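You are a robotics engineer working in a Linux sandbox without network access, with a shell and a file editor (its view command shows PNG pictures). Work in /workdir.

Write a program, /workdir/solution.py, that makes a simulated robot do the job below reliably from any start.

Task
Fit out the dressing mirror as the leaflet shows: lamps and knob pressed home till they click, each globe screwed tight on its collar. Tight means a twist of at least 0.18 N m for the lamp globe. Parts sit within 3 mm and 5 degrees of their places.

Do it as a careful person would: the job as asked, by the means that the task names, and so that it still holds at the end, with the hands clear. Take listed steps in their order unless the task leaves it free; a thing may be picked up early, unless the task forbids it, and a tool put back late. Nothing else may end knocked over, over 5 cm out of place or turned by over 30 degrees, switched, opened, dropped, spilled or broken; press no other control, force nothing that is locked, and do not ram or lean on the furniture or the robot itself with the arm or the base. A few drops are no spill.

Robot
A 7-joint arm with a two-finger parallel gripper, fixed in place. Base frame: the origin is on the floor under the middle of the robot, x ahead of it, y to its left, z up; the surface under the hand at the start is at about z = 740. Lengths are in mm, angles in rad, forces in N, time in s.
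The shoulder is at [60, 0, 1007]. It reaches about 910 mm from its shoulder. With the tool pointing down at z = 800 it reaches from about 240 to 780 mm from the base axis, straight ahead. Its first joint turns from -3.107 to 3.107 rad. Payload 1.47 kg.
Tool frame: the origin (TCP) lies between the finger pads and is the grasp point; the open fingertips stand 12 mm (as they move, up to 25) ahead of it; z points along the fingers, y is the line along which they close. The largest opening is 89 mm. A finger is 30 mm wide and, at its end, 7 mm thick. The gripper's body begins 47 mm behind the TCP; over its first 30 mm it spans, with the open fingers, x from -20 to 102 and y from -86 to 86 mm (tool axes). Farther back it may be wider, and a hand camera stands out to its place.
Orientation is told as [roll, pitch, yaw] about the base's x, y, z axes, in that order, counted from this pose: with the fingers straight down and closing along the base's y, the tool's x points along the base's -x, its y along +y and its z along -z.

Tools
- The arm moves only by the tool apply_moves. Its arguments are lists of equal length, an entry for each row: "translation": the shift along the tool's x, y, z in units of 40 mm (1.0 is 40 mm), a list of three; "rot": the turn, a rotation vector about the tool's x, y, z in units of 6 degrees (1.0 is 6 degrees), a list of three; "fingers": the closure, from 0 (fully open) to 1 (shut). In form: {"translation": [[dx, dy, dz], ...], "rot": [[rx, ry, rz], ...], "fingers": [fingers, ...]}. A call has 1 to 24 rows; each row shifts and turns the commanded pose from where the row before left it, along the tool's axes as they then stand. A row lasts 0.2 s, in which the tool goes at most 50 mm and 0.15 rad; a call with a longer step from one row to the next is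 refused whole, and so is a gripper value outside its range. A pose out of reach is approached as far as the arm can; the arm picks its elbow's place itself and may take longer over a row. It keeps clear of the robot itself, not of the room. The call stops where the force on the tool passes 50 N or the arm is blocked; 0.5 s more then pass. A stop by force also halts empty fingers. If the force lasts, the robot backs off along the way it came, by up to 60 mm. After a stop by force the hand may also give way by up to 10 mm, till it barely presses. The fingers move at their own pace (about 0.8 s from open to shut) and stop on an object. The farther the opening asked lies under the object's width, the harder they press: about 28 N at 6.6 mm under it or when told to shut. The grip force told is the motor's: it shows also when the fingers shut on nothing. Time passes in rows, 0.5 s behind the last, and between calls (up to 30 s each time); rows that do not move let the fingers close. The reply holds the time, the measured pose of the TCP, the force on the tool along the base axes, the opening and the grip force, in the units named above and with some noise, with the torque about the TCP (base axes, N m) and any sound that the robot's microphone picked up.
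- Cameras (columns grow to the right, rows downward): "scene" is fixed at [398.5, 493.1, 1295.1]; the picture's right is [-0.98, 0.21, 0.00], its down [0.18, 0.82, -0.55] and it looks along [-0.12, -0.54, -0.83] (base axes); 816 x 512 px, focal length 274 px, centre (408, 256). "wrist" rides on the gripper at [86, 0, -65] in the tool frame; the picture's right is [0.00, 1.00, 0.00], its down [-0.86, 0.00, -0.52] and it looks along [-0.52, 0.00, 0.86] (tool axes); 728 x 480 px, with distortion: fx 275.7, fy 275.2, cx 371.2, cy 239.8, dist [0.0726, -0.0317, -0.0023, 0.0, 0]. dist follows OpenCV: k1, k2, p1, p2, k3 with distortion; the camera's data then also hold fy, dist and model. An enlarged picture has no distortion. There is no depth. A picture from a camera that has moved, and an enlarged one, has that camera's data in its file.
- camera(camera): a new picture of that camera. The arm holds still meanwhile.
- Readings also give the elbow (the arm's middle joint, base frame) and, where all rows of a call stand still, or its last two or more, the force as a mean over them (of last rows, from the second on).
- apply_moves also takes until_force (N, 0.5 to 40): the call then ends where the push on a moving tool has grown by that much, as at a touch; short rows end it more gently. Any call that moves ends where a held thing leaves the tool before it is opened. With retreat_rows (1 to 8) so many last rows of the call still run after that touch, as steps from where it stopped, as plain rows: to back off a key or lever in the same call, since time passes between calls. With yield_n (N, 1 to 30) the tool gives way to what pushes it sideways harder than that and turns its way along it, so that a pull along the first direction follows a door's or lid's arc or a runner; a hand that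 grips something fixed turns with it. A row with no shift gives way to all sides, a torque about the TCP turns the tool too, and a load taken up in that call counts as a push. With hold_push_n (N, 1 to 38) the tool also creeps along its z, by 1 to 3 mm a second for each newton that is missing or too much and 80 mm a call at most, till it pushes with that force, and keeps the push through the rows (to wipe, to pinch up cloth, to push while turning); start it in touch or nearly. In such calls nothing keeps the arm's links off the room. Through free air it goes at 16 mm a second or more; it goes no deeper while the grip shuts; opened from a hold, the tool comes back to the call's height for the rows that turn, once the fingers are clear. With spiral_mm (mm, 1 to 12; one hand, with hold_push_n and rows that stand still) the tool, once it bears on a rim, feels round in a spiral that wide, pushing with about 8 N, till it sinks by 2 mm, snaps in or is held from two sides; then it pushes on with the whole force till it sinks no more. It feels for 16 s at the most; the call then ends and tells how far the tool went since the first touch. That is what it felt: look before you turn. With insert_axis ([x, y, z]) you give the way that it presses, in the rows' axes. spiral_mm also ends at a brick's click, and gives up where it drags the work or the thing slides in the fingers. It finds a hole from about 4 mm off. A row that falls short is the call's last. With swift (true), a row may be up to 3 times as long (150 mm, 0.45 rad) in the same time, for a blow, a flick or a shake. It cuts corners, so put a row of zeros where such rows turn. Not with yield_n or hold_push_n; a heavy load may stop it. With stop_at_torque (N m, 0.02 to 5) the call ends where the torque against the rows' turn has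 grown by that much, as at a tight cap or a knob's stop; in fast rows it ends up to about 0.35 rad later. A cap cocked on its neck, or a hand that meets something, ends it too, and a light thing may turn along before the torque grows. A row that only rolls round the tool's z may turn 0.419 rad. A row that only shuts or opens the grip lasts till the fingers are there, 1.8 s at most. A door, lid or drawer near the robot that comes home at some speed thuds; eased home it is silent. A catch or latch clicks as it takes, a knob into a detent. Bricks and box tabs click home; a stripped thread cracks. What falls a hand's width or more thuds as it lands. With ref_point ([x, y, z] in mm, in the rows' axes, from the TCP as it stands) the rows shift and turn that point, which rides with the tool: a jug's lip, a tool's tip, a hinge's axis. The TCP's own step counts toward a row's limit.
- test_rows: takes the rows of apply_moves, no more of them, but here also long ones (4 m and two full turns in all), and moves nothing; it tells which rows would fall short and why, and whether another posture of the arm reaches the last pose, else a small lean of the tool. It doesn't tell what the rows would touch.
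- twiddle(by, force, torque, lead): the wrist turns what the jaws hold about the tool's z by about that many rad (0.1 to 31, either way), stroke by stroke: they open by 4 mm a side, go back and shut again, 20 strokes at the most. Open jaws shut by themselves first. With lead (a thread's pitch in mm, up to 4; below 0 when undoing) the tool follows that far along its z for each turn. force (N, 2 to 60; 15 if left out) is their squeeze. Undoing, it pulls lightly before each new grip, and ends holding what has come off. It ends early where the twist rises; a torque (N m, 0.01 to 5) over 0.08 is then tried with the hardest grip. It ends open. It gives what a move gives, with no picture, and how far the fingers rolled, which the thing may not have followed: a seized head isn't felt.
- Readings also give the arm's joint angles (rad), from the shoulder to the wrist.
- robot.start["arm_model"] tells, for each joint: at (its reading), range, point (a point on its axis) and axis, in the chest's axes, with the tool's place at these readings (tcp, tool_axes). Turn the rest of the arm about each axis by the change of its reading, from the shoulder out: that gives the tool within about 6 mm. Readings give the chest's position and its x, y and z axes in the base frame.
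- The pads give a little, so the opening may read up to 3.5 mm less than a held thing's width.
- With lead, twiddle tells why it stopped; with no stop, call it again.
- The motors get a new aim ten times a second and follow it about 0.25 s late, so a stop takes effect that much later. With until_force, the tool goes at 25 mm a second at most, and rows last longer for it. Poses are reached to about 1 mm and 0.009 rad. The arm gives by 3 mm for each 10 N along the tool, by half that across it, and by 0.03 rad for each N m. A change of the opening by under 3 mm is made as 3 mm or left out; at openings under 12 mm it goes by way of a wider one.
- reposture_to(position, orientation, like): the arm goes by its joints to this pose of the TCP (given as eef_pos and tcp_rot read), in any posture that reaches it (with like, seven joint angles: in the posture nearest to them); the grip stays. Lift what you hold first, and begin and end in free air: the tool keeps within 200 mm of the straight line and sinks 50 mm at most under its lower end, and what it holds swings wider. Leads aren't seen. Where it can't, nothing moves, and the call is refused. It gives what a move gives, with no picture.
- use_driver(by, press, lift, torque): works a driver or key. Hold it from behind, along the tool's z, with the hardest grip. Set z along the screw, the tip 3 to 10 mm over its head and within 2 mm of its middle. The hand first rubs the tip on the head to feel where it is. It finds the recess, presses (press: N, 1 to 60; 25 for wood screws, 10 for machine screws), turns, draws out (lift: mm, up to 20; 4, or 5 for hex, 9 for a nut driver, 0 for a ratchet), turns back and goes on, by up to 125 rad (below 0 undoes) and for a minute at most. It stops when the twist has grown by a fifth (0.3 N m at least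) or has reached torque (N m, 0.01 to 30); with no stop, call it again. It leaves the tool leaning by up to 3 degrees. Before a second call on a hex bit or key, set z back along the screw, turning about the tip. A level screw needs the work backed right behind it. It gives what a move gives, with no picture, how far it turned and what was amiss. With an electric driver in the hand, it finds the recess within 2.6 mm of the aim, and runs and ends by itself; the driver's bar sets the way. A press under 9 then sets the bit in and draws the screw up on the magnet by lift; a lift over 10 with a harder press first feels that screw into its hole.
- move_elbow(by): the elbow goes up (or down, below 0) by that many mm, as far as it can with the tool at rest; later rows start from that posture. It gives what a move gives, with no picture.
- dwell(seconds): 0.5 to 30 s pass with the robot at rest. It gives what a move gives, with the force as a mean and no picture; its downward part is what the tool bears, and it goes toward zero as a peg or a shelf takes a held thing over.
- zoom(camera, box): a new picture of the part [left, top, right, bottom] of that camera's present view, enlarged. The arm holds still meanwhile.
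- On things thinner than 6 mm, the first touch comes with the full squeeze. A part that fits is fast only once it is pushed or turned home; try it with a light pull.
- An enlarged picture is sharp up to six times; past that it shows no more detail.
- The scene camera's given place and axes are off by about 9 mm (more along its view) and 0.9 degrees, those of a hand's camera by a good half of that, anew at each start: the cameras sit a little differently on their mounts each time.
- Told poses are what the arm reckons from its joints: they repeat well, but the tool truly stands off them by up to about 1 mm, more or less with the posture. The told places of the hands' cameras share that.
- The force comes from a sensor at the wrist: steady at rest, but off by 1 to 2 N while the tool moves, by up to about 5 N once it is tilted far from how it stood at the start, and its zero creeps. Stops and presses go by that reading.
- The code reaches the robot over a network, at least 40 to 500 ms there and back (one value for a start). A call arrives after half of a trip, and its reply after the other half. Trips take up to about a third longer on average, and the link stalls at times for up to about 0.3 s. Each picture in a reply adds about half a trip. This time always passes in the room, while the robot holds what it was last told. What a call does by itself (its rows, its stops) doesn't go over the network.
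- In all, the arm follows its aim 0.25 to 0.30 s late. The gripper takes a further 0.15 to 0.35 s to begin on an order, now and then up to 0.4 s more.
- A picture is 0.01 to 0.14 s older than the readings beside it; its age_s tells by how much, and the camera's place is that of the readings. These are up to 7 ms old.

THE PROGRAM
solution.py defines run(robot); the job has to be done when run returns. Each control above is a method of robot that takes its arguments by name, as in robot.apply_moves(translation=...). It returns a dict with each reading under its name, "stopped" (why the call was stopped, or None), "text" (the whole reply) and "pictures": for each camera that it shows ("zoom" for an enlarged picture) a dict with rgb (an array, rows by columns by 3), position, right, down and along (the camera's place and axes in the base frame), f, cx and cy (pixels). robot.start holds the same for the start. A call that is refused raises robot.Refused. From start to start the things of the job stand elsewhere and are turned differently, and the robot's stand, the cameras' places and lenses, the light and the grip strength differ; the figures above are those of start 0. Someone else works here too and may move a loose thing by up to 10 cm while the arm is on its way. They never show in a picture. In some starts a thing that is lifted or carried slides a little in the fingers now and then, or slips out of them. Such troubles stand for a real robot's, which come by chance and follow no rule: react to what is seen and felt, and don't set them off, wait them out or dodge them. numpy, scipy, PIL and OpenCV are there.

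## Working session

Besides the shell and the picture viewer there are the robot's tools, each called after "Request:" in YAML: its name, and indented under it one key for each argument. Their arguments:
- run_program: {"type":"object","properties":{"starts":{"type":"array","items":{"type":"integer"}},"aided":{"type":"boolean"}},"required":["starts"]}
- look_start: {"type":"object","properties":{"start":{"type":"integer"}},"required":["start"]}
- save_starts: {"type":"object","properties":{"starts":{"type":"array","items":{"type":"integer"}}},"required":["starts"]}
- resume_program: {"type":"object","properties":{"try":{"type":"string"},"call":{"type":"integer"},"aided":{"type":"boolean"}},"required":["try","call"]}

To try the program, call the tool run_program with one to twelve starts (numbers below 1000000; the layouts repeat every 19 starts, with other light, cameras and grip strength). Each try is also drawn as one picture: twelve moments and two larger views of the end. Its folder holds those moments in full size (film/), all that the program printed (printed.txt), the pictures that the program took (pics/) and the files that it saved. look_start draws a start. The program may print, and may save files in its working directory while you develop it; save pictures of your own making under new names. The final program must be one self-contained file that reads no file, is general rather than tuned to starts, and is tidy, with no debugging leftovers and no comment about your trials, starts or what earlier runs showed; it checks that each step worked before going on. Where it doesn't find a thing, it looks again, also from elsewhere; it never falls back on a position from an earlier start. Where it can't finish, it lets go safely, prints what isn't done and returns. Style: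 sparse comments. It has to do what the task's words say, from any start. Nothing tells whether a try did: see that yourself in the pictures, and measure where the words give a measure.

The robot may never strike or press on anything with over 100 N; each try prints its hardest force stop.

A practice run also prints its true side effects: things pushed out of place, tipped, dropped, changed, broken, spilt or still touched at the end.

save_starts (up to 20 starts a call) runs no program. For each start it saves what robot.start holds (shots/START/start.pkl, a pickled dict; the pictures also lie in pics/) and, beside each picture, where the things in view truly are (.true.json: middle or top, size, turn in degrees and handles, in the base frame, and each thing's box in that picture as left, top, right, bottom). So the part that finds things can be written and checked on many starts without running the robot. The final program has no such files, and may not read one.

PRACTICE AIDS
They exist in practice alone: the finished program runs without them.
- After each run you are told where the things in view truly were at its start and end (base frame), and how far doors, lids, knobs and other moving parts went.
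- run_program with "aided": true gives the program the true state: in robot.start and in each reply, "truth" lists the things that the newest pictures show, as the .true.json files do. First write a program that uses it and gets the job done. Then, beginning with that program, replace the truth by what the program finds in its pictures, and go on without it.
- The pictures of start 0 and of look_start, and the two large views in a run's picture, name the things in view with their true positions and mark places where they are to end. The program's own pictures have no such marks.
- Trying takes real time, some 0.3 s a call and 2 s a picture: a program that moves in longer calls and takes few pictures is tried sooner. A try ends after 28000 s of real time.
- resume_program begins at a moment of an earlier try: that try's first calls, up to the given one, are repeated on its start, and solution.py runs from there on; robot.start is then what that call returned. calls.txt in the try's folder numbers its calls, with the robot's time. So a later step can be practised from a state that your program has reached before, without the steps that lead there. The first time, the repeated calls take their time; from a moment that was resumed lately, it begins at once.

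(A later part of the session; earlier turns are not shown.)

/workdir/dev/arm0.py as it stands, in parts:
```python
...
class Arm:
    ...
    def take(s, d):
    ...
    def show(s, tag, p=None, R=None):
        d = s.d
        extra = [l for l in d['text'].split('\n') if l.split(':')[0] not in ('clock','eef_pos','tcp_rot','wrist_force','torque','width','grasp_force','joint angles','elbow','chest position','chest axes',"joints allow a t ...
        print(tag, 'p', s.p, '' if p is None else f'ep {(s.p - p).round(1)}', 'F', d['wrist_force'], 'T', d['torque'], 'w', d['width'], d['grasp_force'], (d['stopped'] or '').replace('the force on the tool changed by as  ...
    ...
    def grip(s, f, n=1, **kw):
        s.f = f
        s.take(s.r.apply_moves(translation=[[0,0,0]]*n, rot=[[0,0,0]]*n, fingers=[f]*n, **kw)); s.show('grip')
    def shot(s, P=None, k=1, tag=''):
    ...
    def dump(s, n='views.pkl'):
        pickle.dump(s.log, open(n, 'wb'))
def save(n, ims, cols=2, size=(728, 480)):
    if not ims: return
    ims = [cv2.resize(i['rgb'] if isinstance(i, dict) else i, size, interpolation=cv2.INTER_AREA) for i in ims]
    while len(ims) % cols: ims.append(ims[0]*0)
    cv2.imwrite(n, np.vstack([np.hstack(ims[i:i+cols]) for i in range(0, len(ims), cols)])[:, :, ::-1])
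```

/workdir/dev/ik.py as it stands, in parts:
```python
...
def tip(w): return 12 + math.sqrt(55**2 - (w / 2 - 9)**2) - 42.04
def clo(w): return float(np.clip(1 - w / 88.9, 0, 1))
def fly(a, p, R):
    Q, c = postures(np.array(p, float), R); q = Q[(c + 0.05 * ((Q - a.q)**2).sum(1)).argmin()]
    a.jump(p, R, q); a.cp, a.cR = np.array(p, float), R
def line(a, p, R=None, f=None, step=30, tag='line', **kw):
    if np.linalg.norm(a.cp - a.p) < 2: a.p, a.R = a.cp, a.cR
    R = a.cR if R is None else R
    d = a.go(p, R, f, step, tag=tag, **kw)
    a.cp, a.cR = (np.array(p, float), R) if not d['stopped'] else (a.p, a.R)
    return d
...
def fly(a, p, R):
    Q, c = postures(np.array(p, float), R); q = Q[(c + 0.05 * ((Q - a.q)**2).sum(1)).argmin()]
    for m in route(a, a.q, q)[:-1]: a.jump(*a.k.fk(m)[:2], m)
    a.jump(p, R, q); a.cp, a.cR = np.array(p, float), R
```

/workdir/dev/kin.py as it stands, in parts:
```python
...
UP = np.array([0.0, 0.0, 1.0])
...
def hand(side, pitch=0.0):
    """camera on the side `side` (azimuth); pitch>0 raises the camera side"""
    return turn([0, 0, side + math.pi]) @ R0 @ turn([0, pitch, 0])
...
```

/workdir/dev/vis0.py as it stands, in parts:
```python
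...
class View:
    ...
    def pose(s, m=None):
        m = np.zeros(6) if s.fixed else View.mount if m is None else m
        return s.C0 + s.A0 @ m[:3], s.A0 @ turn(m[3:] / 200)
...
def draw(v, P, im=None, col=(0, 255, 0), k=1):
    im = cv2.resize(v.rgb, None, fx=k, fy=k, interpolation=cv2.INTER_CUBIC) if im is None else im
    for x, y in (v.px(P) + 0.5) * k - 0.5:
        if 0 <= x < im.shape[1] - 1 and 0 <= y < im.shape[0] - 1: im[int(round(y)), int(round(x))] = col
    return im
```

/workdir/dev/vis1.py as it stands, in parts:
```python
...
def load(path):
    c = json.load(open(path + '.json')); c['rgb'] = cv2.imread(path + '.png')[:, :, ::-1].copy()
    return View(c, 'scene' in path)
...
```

View /workdir/runs/016_start0/o.png

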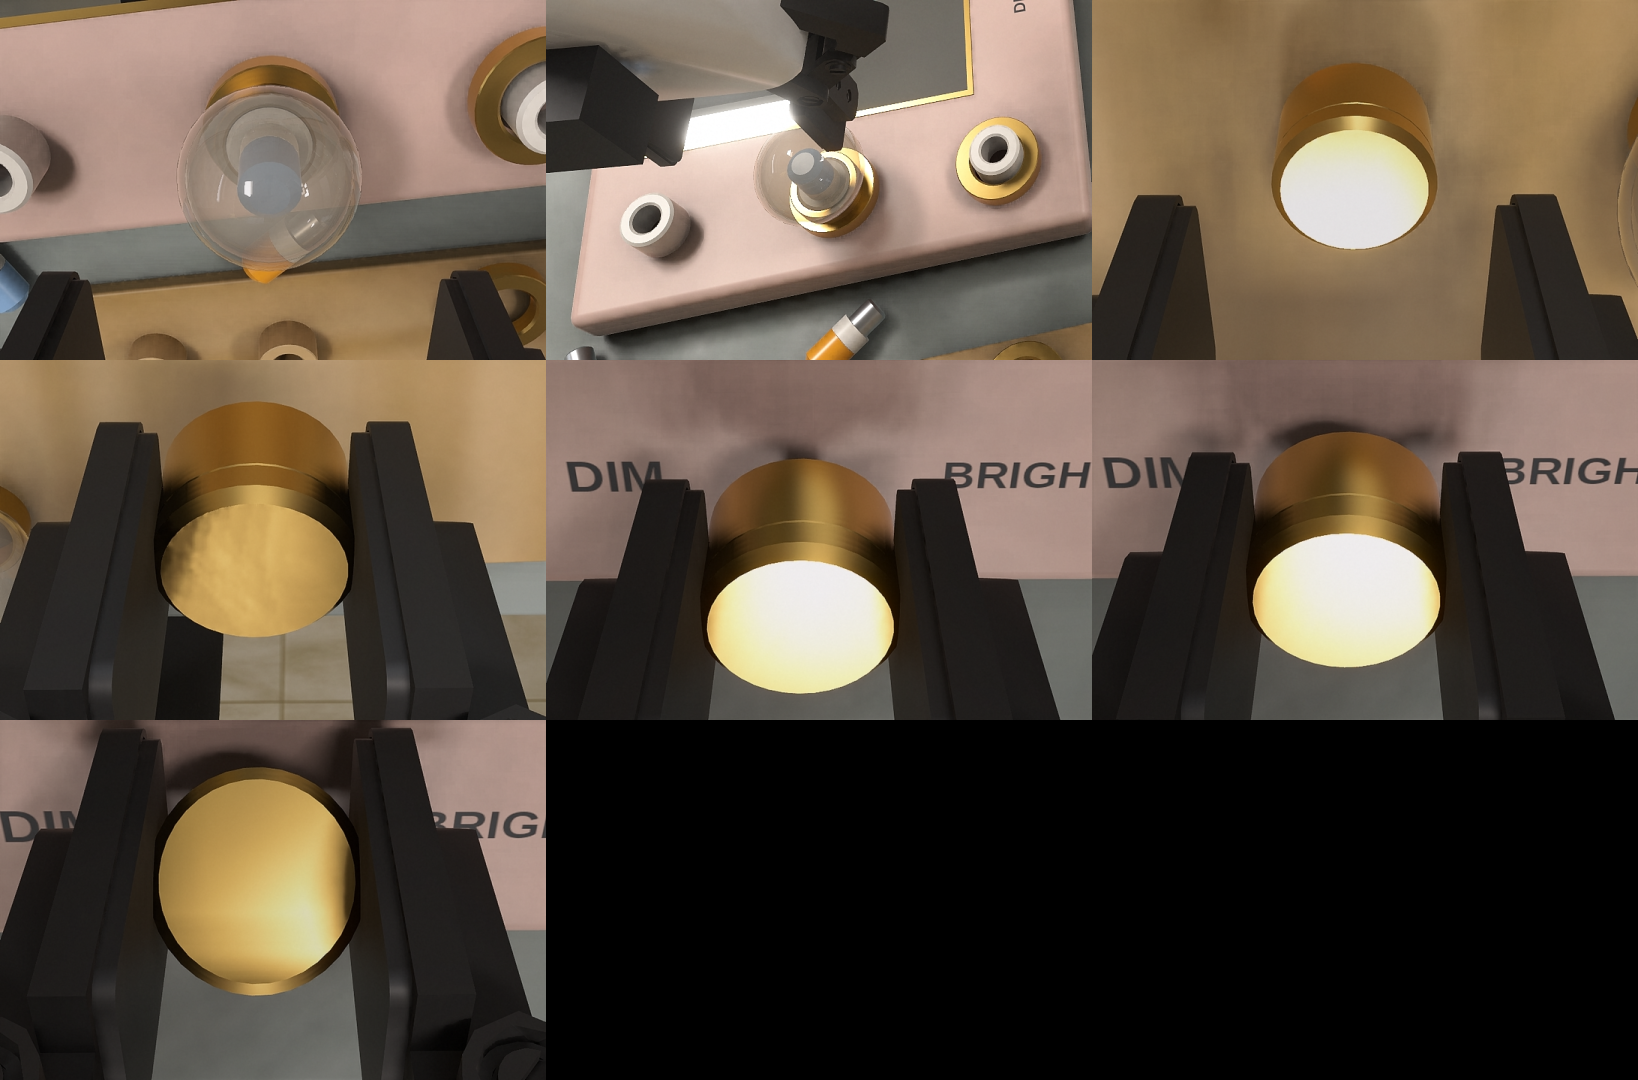

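View /workdir/my/sheet_scene_0.png

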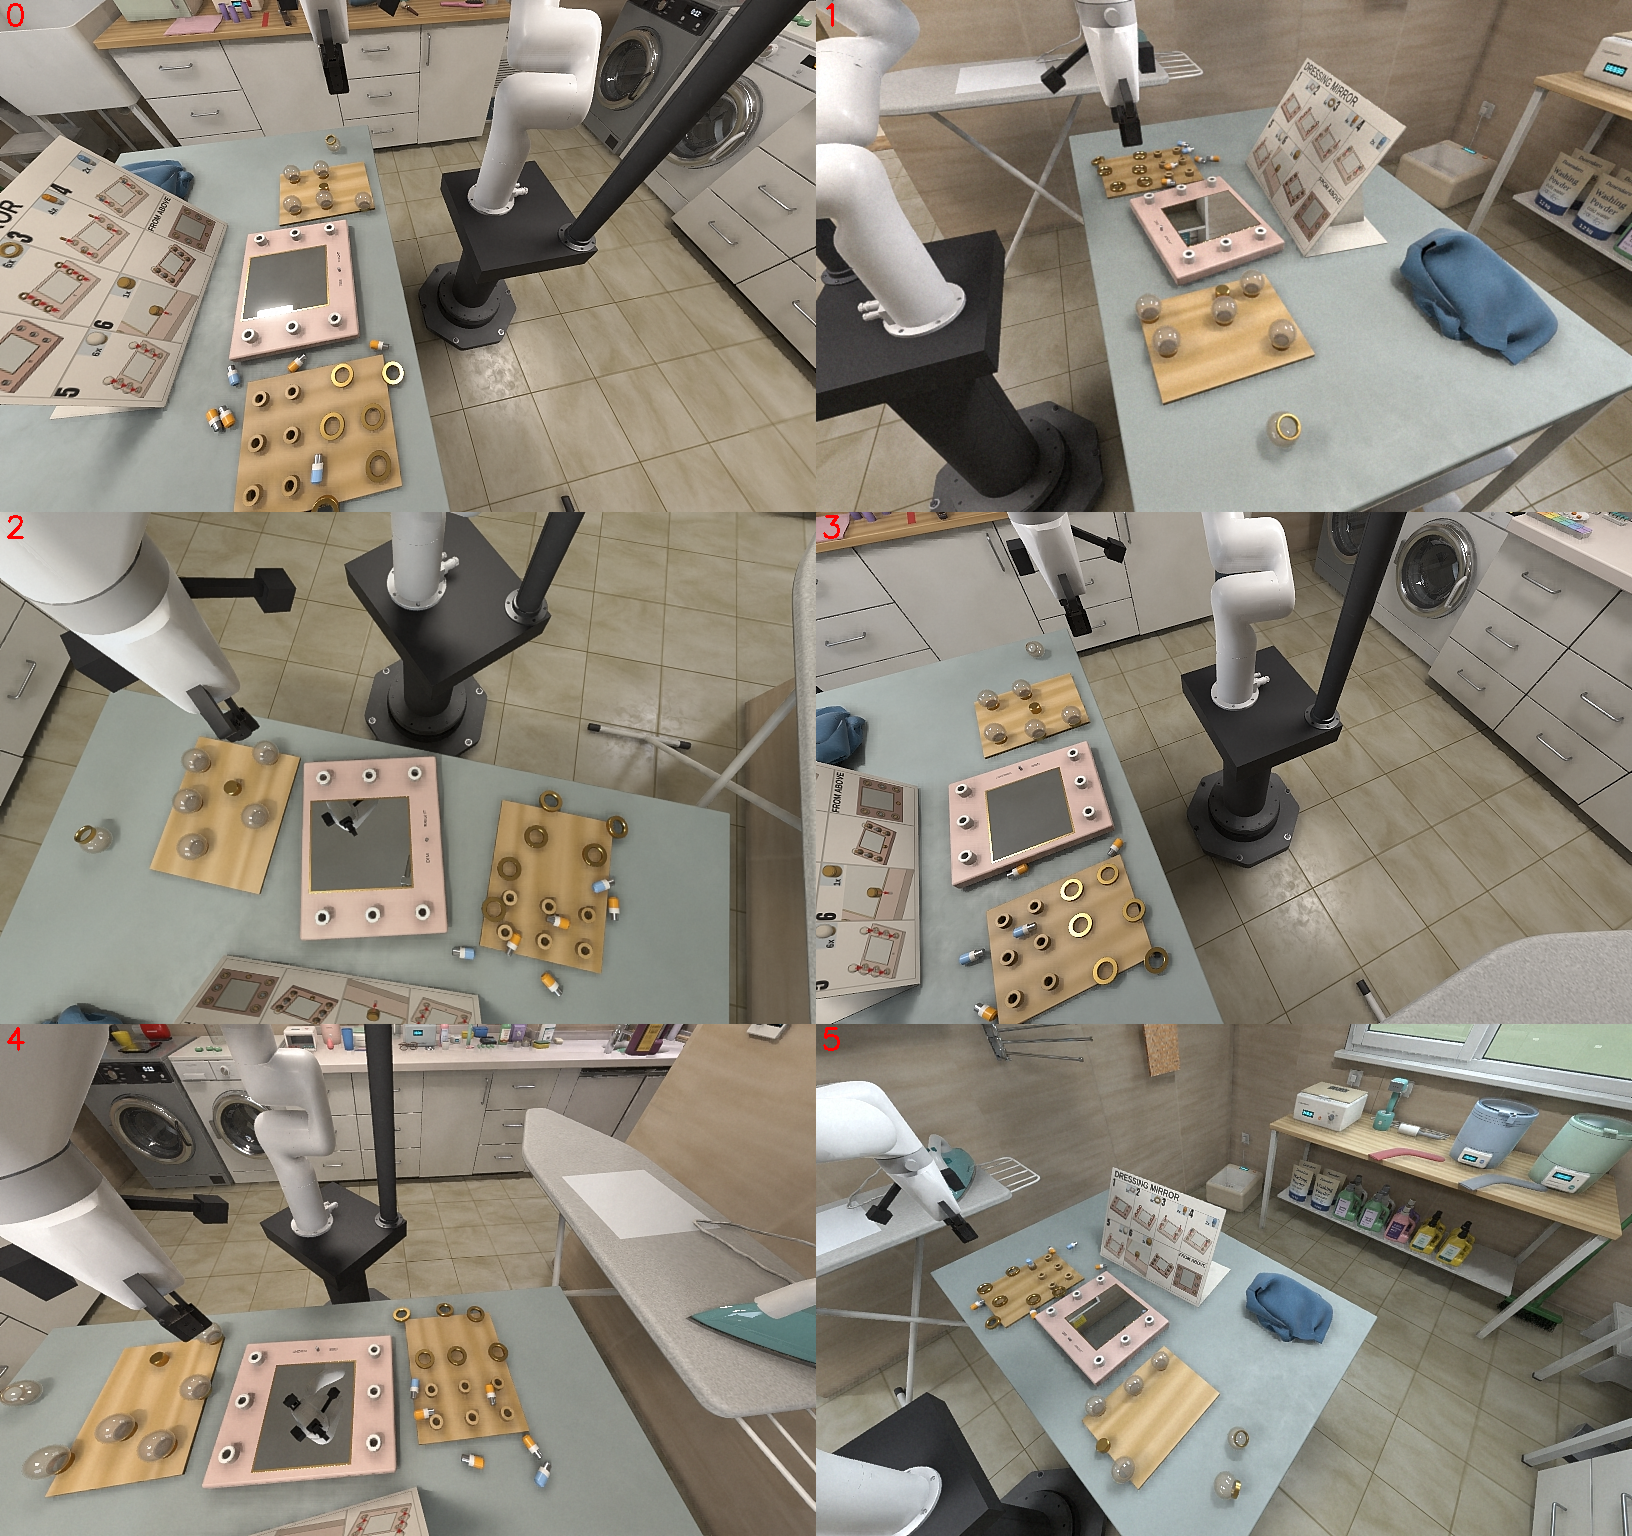

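```bash
cd /workdir; ls runs/016_start0 runs/016_start0/film runs/004_start0 runs/004_start0/pics; cat shots/0/pics/*scene*.true.json | head -c 2500
```

```text
runs/004_start0:
calls.txt
film
film.png
leaf.png
parts1.png
parts2.png
pics
printed.txt
solution.py

runs/004_start0/pics:
000_scene.json
000_scene.png
000_wrist.json
000_wrist.png
002_zoom.json
002_zoom.png
003_zoom.json
003_zoom.png
004_zoom.json
004_zoom.png
005_zoom.json
005_zoom.png
009_wrist.json
009_wrist.png
010_zoom.json
010_zoom.png
013_zoom.json
013_zoom.png
016_zoom.json
016_zoom.png
017_zoom.json
017_zoom.png
019_zoom.json
019_zoom.png
022_wrist.json
022_wrist.png
027_zoom.json
027_zoom.png
029_zoom.json
029_zoom.png
032_zoom.json
032_zoom.png
034_zoom.json
034_zoom.png
036_zoom.json
036_zoom.png

runs/016_start0:
calls.txt
film
film.png
o.png
pics
printed.txt
solution.py
views.pkl

runs/016_start0/film:
00_86s.png
01_92s.png
02_97s.png
03_109s.png
04_117s.png
05_124s.png
06_132s.png
07_207s.png
08_219s.png
09_234s.png
10_248s.png
11_251s.png
{"time_s": 0.0, "things": [{"name": "mirror frame", "centre": [575.0, 165.0, 763.0], "size": [300.0, 240.0, 46.0], "yaw": -90.0, "tilt": 0, "foot_top_z": [740.0, 786.0], "box": [229, 220, 360, 362]}, {"name": "lamp collar", "centre": [531.0, 562.0, 750.0], "size": [40.0, 38.0, 8.0], "yaw": 56.0, "tilt": 18, "foot_top_z": [738.0, 762.0], "box": [311, 495, 340, 512]}, {"name": "lamp collar", "centre": [515.0, 455.0, 752.0], "size": [40.0, 38.0, 8.0], "yaw": -90.0, "tilt": 0, "foot_top_z": [748.0, 756.0], "box": [320, 412, 345, 440]}, {"name": "lamp collar", "centre": [493.0, 379.0, 752.0], "size": [40.0, 38.0, 8.0], "yaw": -168.0, "tilt": 0, "foot_top_z": [748.0, 756.0], "box": [331, 363, 354, 388]}, {"name": "lamp collar", "centre": [447.0, 523.0, 752.0], "size":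 [40.0, 38.0, 8.0], "yaw": -90.0, "tilt": 0, "foot_top_z": [748.0, 756.0], "box": [365, 450, 391, 483]}, {"name": "lamp collar", "centre": [447.0, 455.0, 752.0], "size": [40.0, 38.0, 8.0], "yaw": -90.0, "tilt": 0, "foot_top_z": [748.0, 756.0], "box": [361, 403, 385, 431]}, {"name": "lamp collar", "centre": [402.0, 393.0, 749.0], "size": [40.0, 38.0, 8.0], "yaw": -53.0, "tilt": 15, "foot_top_z": [738.0, 760.0], "box": [382, 361, 404, 385]}, {"name": "warm lamp capsule", "centre": [713.0, 407.0, 748.0], "size": [16.0, 16.0, 37.0], "yaw": 31.0, "tilt": 90, "foot_top_z": [737.0, 759.0], "box": [206, 409, 223, 432]}, {"name": "lamp globe", "centre": [406.0, -33.0, 773.0], "size": [48.0, 48.0, 49.0], "yaw": 178.0, "tilt": 0, "foot_top_z": [748.0, 797.0], "box": [354, 191, 372, 212]}, {"name": "daylight lamp capsule", "centre": [691.0, 338.0, 748.0], "size": [16.0, 16.0, 37.0], "yaw": -69.0, "tilt": 90, "foot_top_z": [740.0, 756.0], "box": [227, 365, 240, 386]}, {"name": "lamp globe", "centre": [472.0, -307.0, 764.0], "size": [48.0, 48.0, 49.0], "yaw": 75.0, "tilt": 159, "foot_top_z": [731.0, 797.0], "box": [326, 135, 341, 152]}, {"name": "warm lamp capsule", "centre": [694.0, 405.0, 748.0], "size": [16.0, 16.0, 37.0], "yaw": -148.0, "tilt": 90, "foot_top_z": [738.0, 757.0], "box": [219, 405, 235, 428]}, {"name": "lamp globe", "centre": [505.0, -59.0, 773.0], "size": [48.0, 48.0, 49.0], "yaw": -88.0, "tilt": 0, "foot_top_z": [748.0, 797.0], "box": [315, 190, 334, 210]}, {"name": "warm lamp capsule", "centre": [419.0, 338.0, 748.0], "size": [16.0, 16.0, 37.0], "yaw": 69.0, "tilt": 90, "foot_top_z": [738.0, 757.0], "box": [370, 340, 389, 350]}, {"name": "lamp globe", "centre": [510.0, -183.0, 773.0], "size":
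```

View /workdir/runs/004_start0/leaf.png

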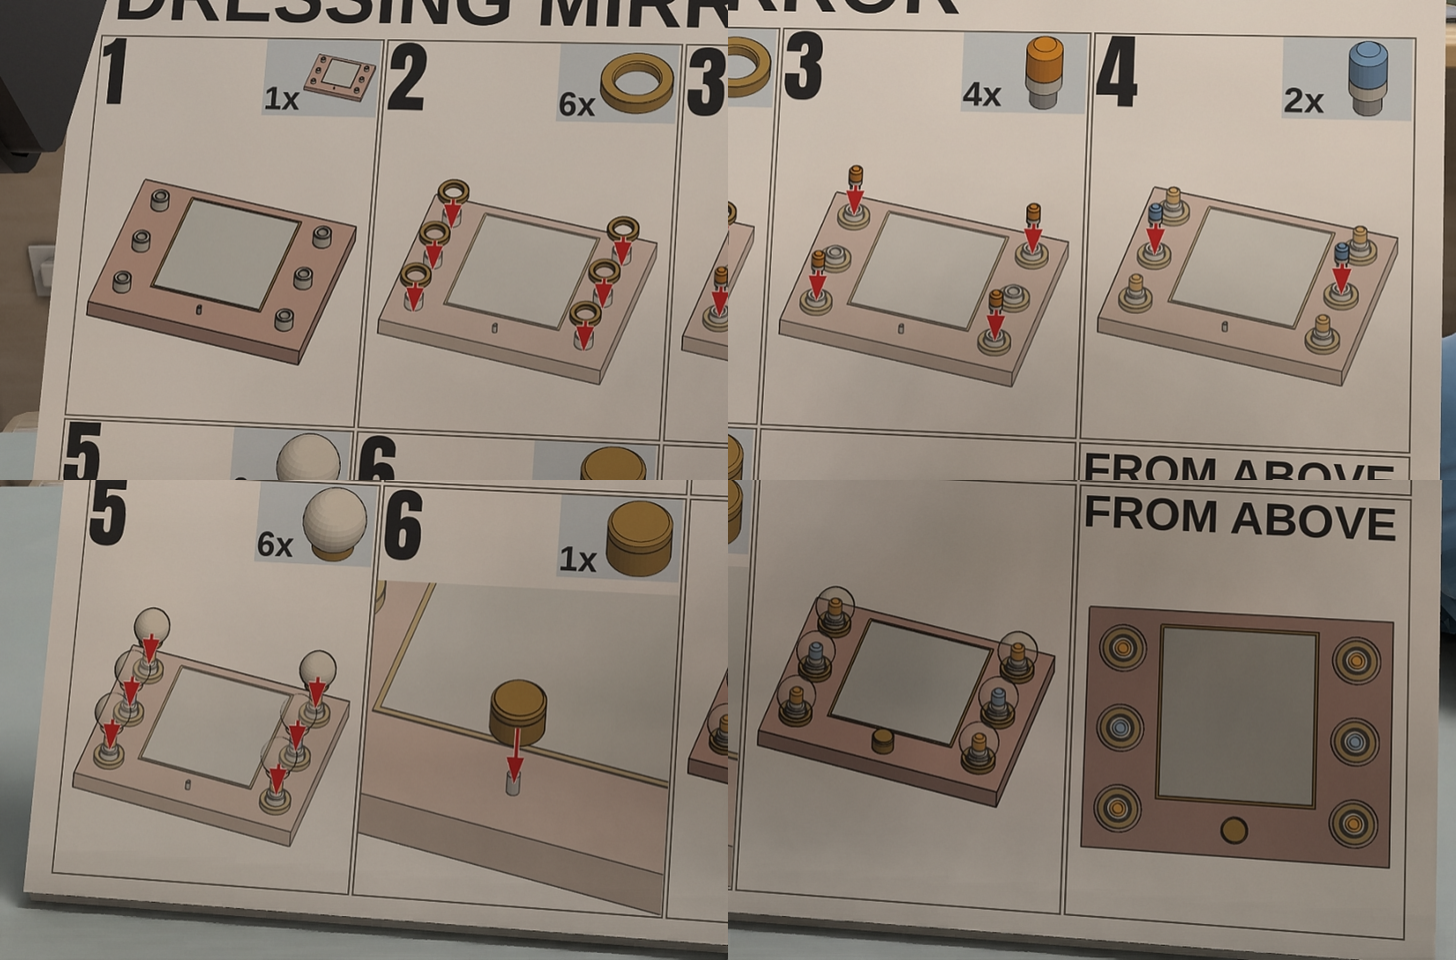

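View /workdir/runs/004_start0/parts2.png

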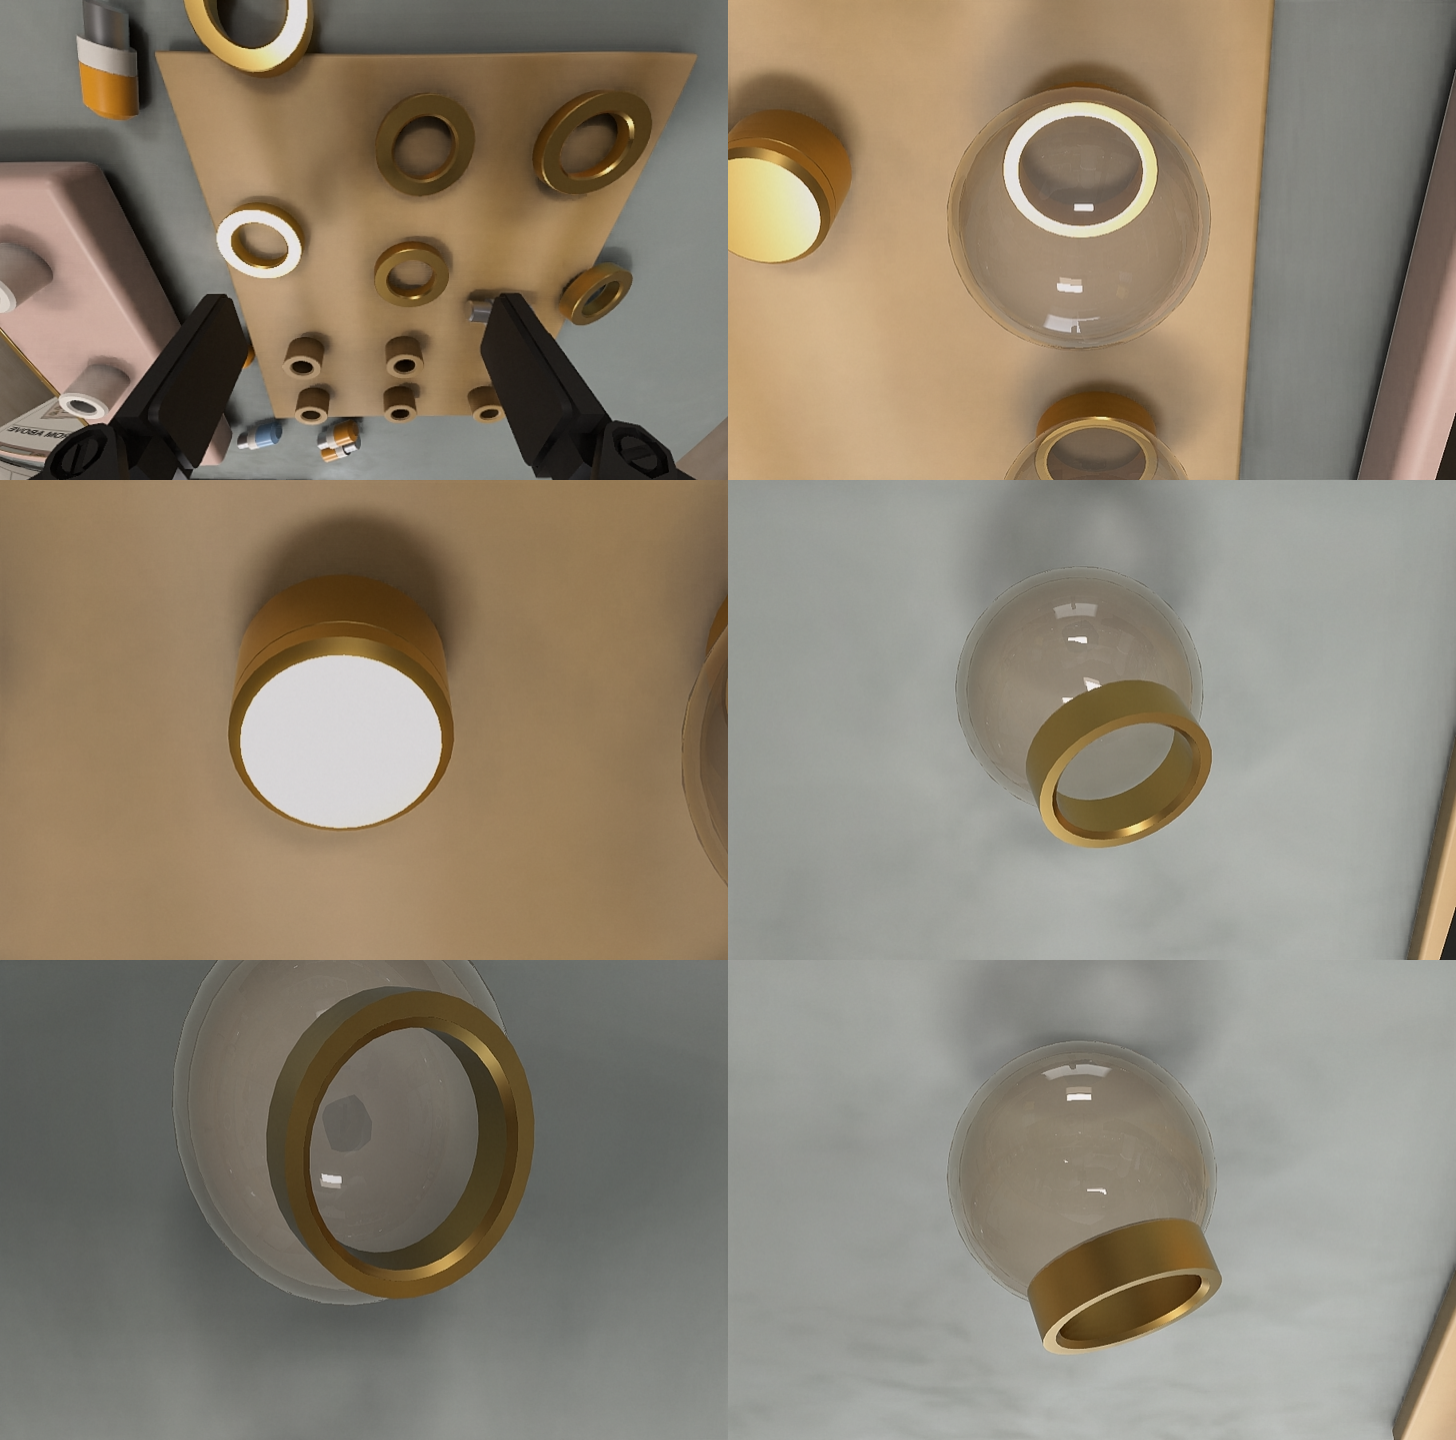

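```bash
cd /workdir; cat t4.py | head -40; python3 - <<'E'
import pickle
V=pickle.load(open('runs/005_start0/views.pkl','rb'))
for v in V: print(v['tag'], v['f'], v['position'], v['along'])
import numpy as np; print(np.load('my/mount0.npy'))
E
```

```text
exec(''.join(open(f'dev/{n}.py').read() for n in 'kin arm0 ik'.split()))
k=Kin(pickle.load(open('shots/0/start.pkl','rb')))
th=math.radians(25)
Q,c=postures(np.array([502.4,462.5,888.4]),hand(math.radians(135),-th)); qa=Q[0]; print(qa,c[0])
for side in range(-90,180,30):
    R=hand(math.radians(side),math.pi/2-th); p=np.array([495.5,279.5,786+70])-R@[-6,0,27]
    Q,c=postures(p,R); 
    if len(Q):
        P=np.array([k.fk(qa+(Q[0]-qa)*t)[0] for t in np.linspace(0,1,21)]); print(side,Q[0],c[0].round(2),P[:,2].min(),p, k.fk(Q[0])[2][4])
cal 275.7 [ 534.1  152.8 1041.7] [-5.e-04 -2.e-03 -1.e+00]
cal 275.7 [ 571.2  182.4 1024.5] [ 0.056  -0.2356 -0.9702]
cal 275.7 [ 485.2  196.8 1027.4] [ 0.4912 -0.1727 -0.8537]
cal 275.7 [ 639.4  185.6 1026.3] [-0.4059 -0.1256 -0.9052]
cal 275.7 [ 561.1  202.  1022.5] [-0.0014  0.0031 -1.    ]
cal 275.7 [ 507.5  103.3 1017.4] [ 0.3856  0.3501 -0.8536]
cal 275.7 [ 528.5  286.5 1011. ] [ 0.1263 -0.3244 -0.9374]
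[ 1.63200892e+00  3.95112627e+00  8.41840029e+00 -1.91143480e-01
  1.18963255e+00  2.03264203e+00  4.94386114e+02  5.11561180e+01
  7.84723535e+02  5.73939398e+02  5.07092072e+01  7.85240454e+02
  6.53528028e+02  4.98923053e+01  7.85189269e+02  4.96565218e+02
  2.79951200e+02  7.85376059e+02  5.76220898e+02  2.79135429e+02
  7.85447270e+02  6.55701154e+02  2.78218987e+02  7.85694293e+02
  6.12914893e+00  1.17061747e+01]
```

```bash
cd /workdir; cat > t1.py <<'E'
exec(''.join(open(f'dev/{n}.py').read() for n in 'kin arm0 ik vis0 vis1'.split()))
View.mount=np.load('my/mount0.npy')[:6]
V=[View(v) for v in pickle.load(open('runs/016_start0/views.pkl','rb'))]
import glob
for f in sorted(glob.glob('runs/004_start0/pics/*zoom.json')):
    v=load(f[:-5]); 
    u=v.px(np.array([482,165,775.])); C,A=v.pose()
    print(f, C, v.f, u)
E
python3 t1.py
```

```text
runs/004_start0/pics/002_zoom.json [ 421.901  132.421 1054.312] [1476.1 1476.1] [  907.858 -1518.035]
runs/004_start0/pics/003_zoom.json [ 422.101  132.322 1054.218] [1474.4 1474.4] [  249.053 -1547.637]
runs/004_start0/pics/004_zoom.json [ 422.001  132.322 1054.319] [1469.5 1469.5] [  905.164 -1948.985]
runs/004_start0/pics/005_zoom.json [ 422.101  132.321 1054.319] [1471.2 1471.2] [  274.886 -1968.649]
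runs/004_start0/pics/010_zoom.json [410.864 167.215 873.376] [1378.6 1378.6] [339.73  190.305]
runs/004_start0/pics/013_zoom.json [420.65  285.882 879.076] [1104.9 1104.9] [-768.546   64.265]
runs/004_start0/pics/016_zoom.json [351.735 342.833 869.638] [1102.1 1102.1] [-947.645  724.64 ]
runs/004_start0/pics/017_zoom.json [351.933 342.732 869.735] [1106.8 1106.8] [-1383.257   841.542]
runs/004_start0/pics/019_zoom.json [418.618 431.661 869.721] [1105.9 1105.9] [-2461.616   162.499]
runs/004_start0/pics/027_zoom.json [426.629 -56.354 899.133] [828.9 828.9] [1710.381   95.732]
runs/004_start0/pics/029_zoom.json [ 426.729 -118.75   899.334] [1377.1 1377.1] [3200.064   69.698]
runs/004_start0/pics/032_zoom.json [ 393.139 -304.092  899.637] [828.3 828.3] [2880.174  263.906]
runs/004_start0/pics/034_zoom.json [ 474.136 -304.397  900.23 ] [844.4 844.4] [3877.201  220.069]
runs/004_start0/pics/036_zoom.json [ 311.569 -305.698  873.685] [1105.9 1105.9] [3046.381  276.068]
```

View /workdir/runs/004_start0/parts1.png

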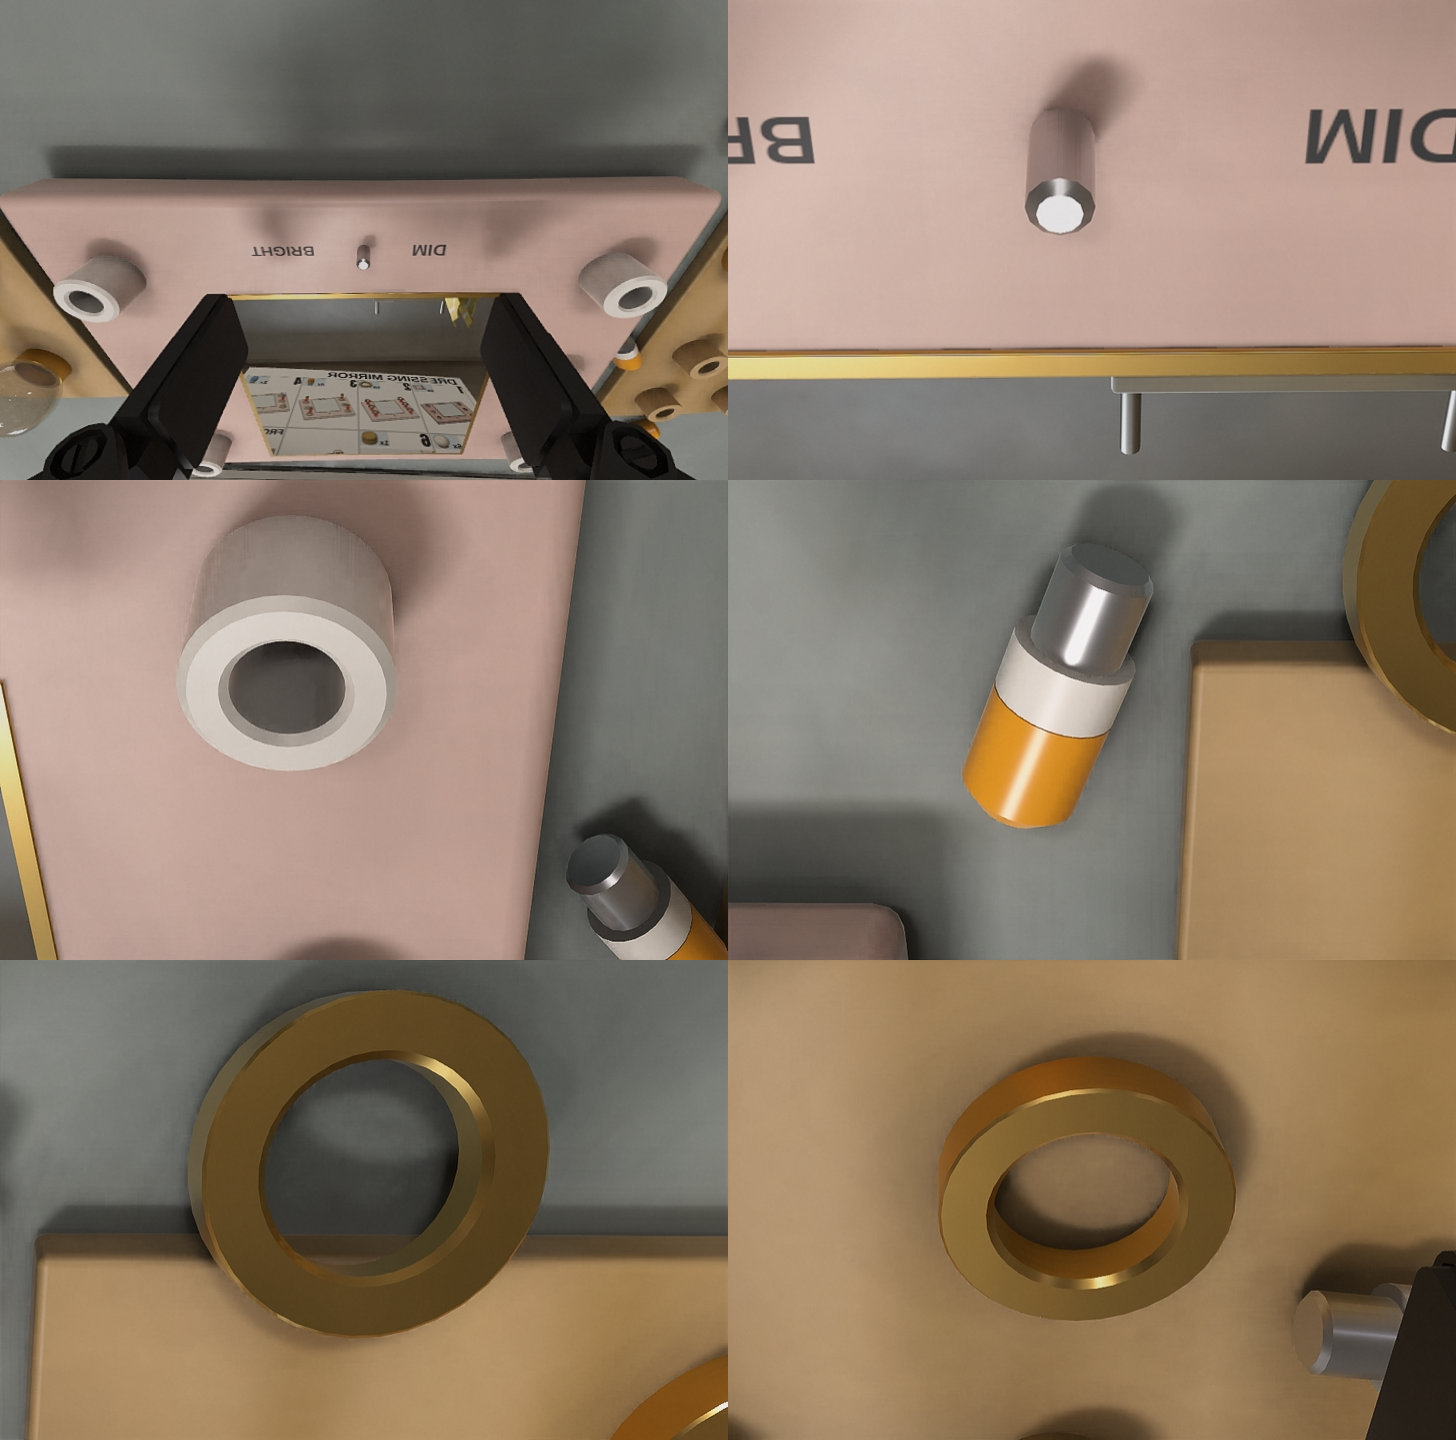

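```bash
cd /workdir; cat > t1.py <<'E'
exec(''.join(open(f'dev/{n}.py').read() for n in 'kin arm0 ik vis0 vis1'.split()))
View.mount=np.load('my/mount0.npy')[:6]
v=load('runs/004_start0/pics/010_zoom')
for z in (778,779,780,781): print(v.on(np.array([332,214.]),z))
print(v.on(np.array([334,135.]),768))
V=[View(v) for v in pickle.load(open('runs/005_start0/views.pkl','rb'))]
ims=[]
for w in V:
    im=draw(w,np.array([[481,165.4,768.],[481,165.4,780]]),k=8,col=(255,0,0)); u=(w.px(np.array([481,165.4,774.]))+.5)*8
    ims.append(cv2.getRectSubPix(im,(240,240),tuple(map(float,u))))
save('my/o.png',ims,4,(240,240))
E
python3 t1.py
```

```text
[482.327 164.349 778.   ]
[481.578 164.379 779.   ]
[480.828 164.409 780.   ]
[480.079 164.439 781.   ]
[480.815 164.45  768.   ]
```

```bash
cd /workdir; cat > dev/x.py <<'E'
S = np.array([[494.4,51.0,786],[574,50.5,786],[653.6,50,786],[495.5,279.5,786],[575.6,279.2,786],[655.5,278.5,786]])
def run(robot):
    a = Arm(robot); s = S[4]; a.cp, a.cR = a.p, a.R; a.f = clo(70)
    try: job(a, robot, s)
    finally: save('o.png', a.log, 3, (546, 360)); a.dump()
def tell(a, P, name):
    d = a.r.zoom(camera='wrist', box=[250, 160, 490, 320])
    print([(t['name'], t['centre'], t['yaw'], t['tilt'], {k: v for k, v in t.items() if k not in ('name','centre','yaw','tilt','size','box','foot_top_z')}) for t in (d['truth']['things'] if isinstance(d['truth'], dict) and 'things' in d['truth'] else d['truth']) if name in t['name']])
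def job(a, robot, s):
    tell(a, s, 'globe')
    for t in (0.24, 0.3, 0.4, 0.55, 0.8):
        a.take(robot.twiddle(by=4, force=15, torque=t, lead=2)); a.show('twiddle %.2f %.1f' % (t, a.d['clock'])); tell(a, s, 'globe')
    a.cp, a.cR = a.p, a.R
    line(a, a.p + 60*UP)
    c = np.array([508, -119.6, 748.]); R = hand(0.0); h = tip(26) + 5
    fly(a, c + 130*UP, R); a.grip(clo(38)); line(a, c + 60*UP); a.shot(c + 10*UP, 4); line(a, c + h*UP); a.grip(1); line(a, c + 130*UP); a.shot(a.p - 20*UP, 4)
    k = np.array([480.8, 164.4, 768.])
    fly(a, k + (h + 80)*UP, R); line(a, k + (h + 18)*UP); a.shot(k + 15*UP, 4)
    line(a, k + (h - 4)*UP, step=2, until_force=3, tag='down'); a.shot(k + 15*UP, 4); tell(a, s, 'knob')
E
cat dev/kin.py dev/arm0.py dev/ik.py dev/x.py > solution.py
```

```text
(no output)
```

Request:
resume_program:
  try: "runs/016_start0"
  call: 90
  aided: true

```text
start 0: the program ran to its end; ended at 335 s after 26 calls; force stops 0; side effects: lm knob is still touched; picture: runs/017_start0/film.png
truly, at the start (base frame, mm): mirror frame middle [575.0, 165.0, 763.0], turned -90.0 degrees; lamp collar middle [531.0, 562.0, 750.0], turned 56.0 degrees; lamp collar middle [515.0, 455.0, 752.0], turned -90.0 degrees; lamp collar middle [493.0, 379.0, 752.0], turned -168.0 degrees; lamp collar middle [447.0, 523.0, 752.0], turned -90.0 degrees; lamp collar middle [447.0, 455.0, 752.0], turned -90.0 degrees; lamp collar middle [402.0, 393.0, 749.0], turned -53.0 degrees; warm lamp capsule middle [713.0, 407.0, 748.0], turned 31.0 degrees; lamp globe middle [406.0, -33.0, 773.0], turned 178.0 degrees; daylight lamp capsule middle [691.0, 338.0, 748.0], turned -69.0 degrees; lamp globe middle [472.0, -307.0, 764.0], turned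 75.0 degrees; warm lamp capsule middle [694.0, 405.0, 748.0], turned -148.0 degrees; lamp globe middle [505.0, -59.0, 773.0], turned -88.0 degrees; warm lamp capsule middle [419.0, 338.0, 748.0], turned 69.0 degrees; lamp globe middle [510.0, -183.0, 773.0], turned -88.0 degrees; daylight lamp capsule middle [540.0, 507.0, 756.0], turned 172.0 degrees
truly, at the end (base frame, mm): mirror frame middle [574.0, 176.0, 763.0], turned -90.0 degrees; lamp collar middle [531.0, 562.0, 750.0], turned 56.0 degrees; lamp collar middle [495.0, 292.0, 772.0], turned -131.0 degrees; lamp collar middle [493.0, 379.0, 752.0], turned -168.0 degrees; lamp collar middle [447.0, 523.0, 752.0], turned -90.0 degrees; lamp collar middle [573.0, 291.0, 772.0], turned -127.0 degrees; lamp collar middle [402.0, 393.0, 749.0], turned -53.0 degrees; warm lamp capsule middle [713.0, 407.0, 748.0], turned 31.0 degrees; lamp globe middle [406.0, -33.0, 773.0], turned 178.0 degrees; daylight lamp capsule middle [717.0, 353.0, 748.0], turned -156.0 degrees; warm lamp capsule middle [694.0, 405.0, 748.0], turned -148.0 degrees; lamp globe middle [574.0, 291.0, 801.0], turned -61.0 degrees; warm lamp capsule middle [419.0, 338.0, 748.0], turned 69.0 degrees; daylight lamp capsule middle [574.0, 291.0, 793.0], turned -162.0 degrees; warm lamp capsule middle [574.0, 341.0, 748.0], turned 122.0 degrees; dimmer knob middle [481.0, 165.0, 789.0], turned 119.0 degrees
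the torque asked for ['mean force: [0.06, 0.36, 0.04]', 'fingers rolled: 0.0', 'strokes: 2', 'stopped: the twist at the wrist rose to the torque asked for']
[('lamp globe', [406.0, -33.0, 773.0], 178.0, 0, {}), ('lamp globe', [472.0, -307.0, 764.0], 74.0, 159, {}), ('lamp globe', [573.0, 280.0, 801.0], -54.0, 0, {}), ('lamp globe', [510.0, -183.0, 773.0], -88.0, 0, {})]
   KEY fingers rolled 0.0
   KEY strokes 2
twiddle 0.55 261.9 p [573.7 280.4 817. ]  F [0.1, 0.5, 0.2] T [-0.07, 0.0, 0.0] w 67.6 0.0 the twist at the wrist rose to the torque asked for ['mean force: [0.09, 0.45, 0.04]', 'fingers rolled: 0.0', 'strokes: 2', 'stopped: the twist at the wrist rose to the torque asked for']
[('lamp globe', [406.0, -33.0, 773.0], 178.0, 0, {}), ('lamp globe', [472.0, -307.0, 764.0], 74.0, 159, {}), ('lamp globe', [573.0, 280.0, 801.0], -58.0, 0, {}), ('lamp globe', [510.0, -183.0, 773.0], -88.0, 0, {})]
   KEY fingers rolled 2.304
   KEY strokes 5
twiddle 0.80 312.9 p [587.9 254.4 819.3]  F [0.0, 0.5, 0.2] T [-0.06, -0.02, -0.01] w 0.0 23.1 the grip shut on nothing ['mean force: [0.03, 0.27, 0.28]', 'fingers rolled: 2.304', 'strokes: 5', 'stopped: the grip shut on nothing']
[('lamp globe', [406.0, -33.0, 773.0], 178.0, 0, {}), ('lamp globe', [472.0, -307.0, 764.0], 74.0, 159, {}), ('lamp globe', [574.0, 291.0, 801.0], -61.0, 0, {}), ('lamp globe', [510.0, -183.0, 773.0], -88.0, 0, {})]
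line p [587.4 254.1 880. ] ep [-0.5 -0.3  0.7] F [0.0, 0.5, 0.4] T [-0.07, -0.01, -0.01] w 70.1 0.9  
jump p [ 508.2 -120.1  877.9] ep [ 0.2 -0.5 -0.1] F [-0.1, 0.6, 0.3] T [-0.09, -0.02, 0.0] w 69.8 0.1  
grip p [ 508.4 -119.3  878.1]  F [0.0, 0.3, 0.5] T [-0.04, -0.01, 0.0] w 37.5 0.1  ['mean force: [0.09, 0.23, 0.17]']
line p [ 507.6 -119.4  808.2] ep [-0.4  0.2  0.2] F [-0.2, 0.2, -0.2] T [-0.02, -0.03, 0.01] w 37.5 0.0  
line p [ 508.3 -119.6  777.8] ep [ 0.3  0.  -0. ] F [0.0, 0.2, -0.2] T [-0.03, -0.01, -0.01] w 37.5 0.1  
grip p [ 508.3 -119.7  778. ]  F [0.0, 0.1, 0.3] T [-0.03, -0.03, -0.01] w 25.7 27.7  ['mean force: [-0.03, 0.12, 0.16]']
line p [ 507.8 -119.1  878. ] ep [-0.2  0.5  0. ] F [0.0, 0.6, -0.5] T [-0.08, -0.01, -0.01] w 25.7 27.7  
jump p [481.4 163.5 877.8] ep [ 0.6 -0.9 -0. ] F [0.4, 0.2, 0.0] T [-0.03, 0.04, 0.0] w 25.7 27.6  
line p [480.4 164.3 815.2] ep [-0.4 -0.1 -0.6] F [0.1, 0.4, -0.1] T [-0.05, -0.01, 0.0] w 25.7 28.4  
down p [480.9 164.2 809.9] ep [ 0.1 -0.2 16.1] F [-0.3, 0.2, 0.4] T [-0.06, -0.02, 0.0] w 25.7 27.8 stopped in row 6: TOUCH;  
[]
```

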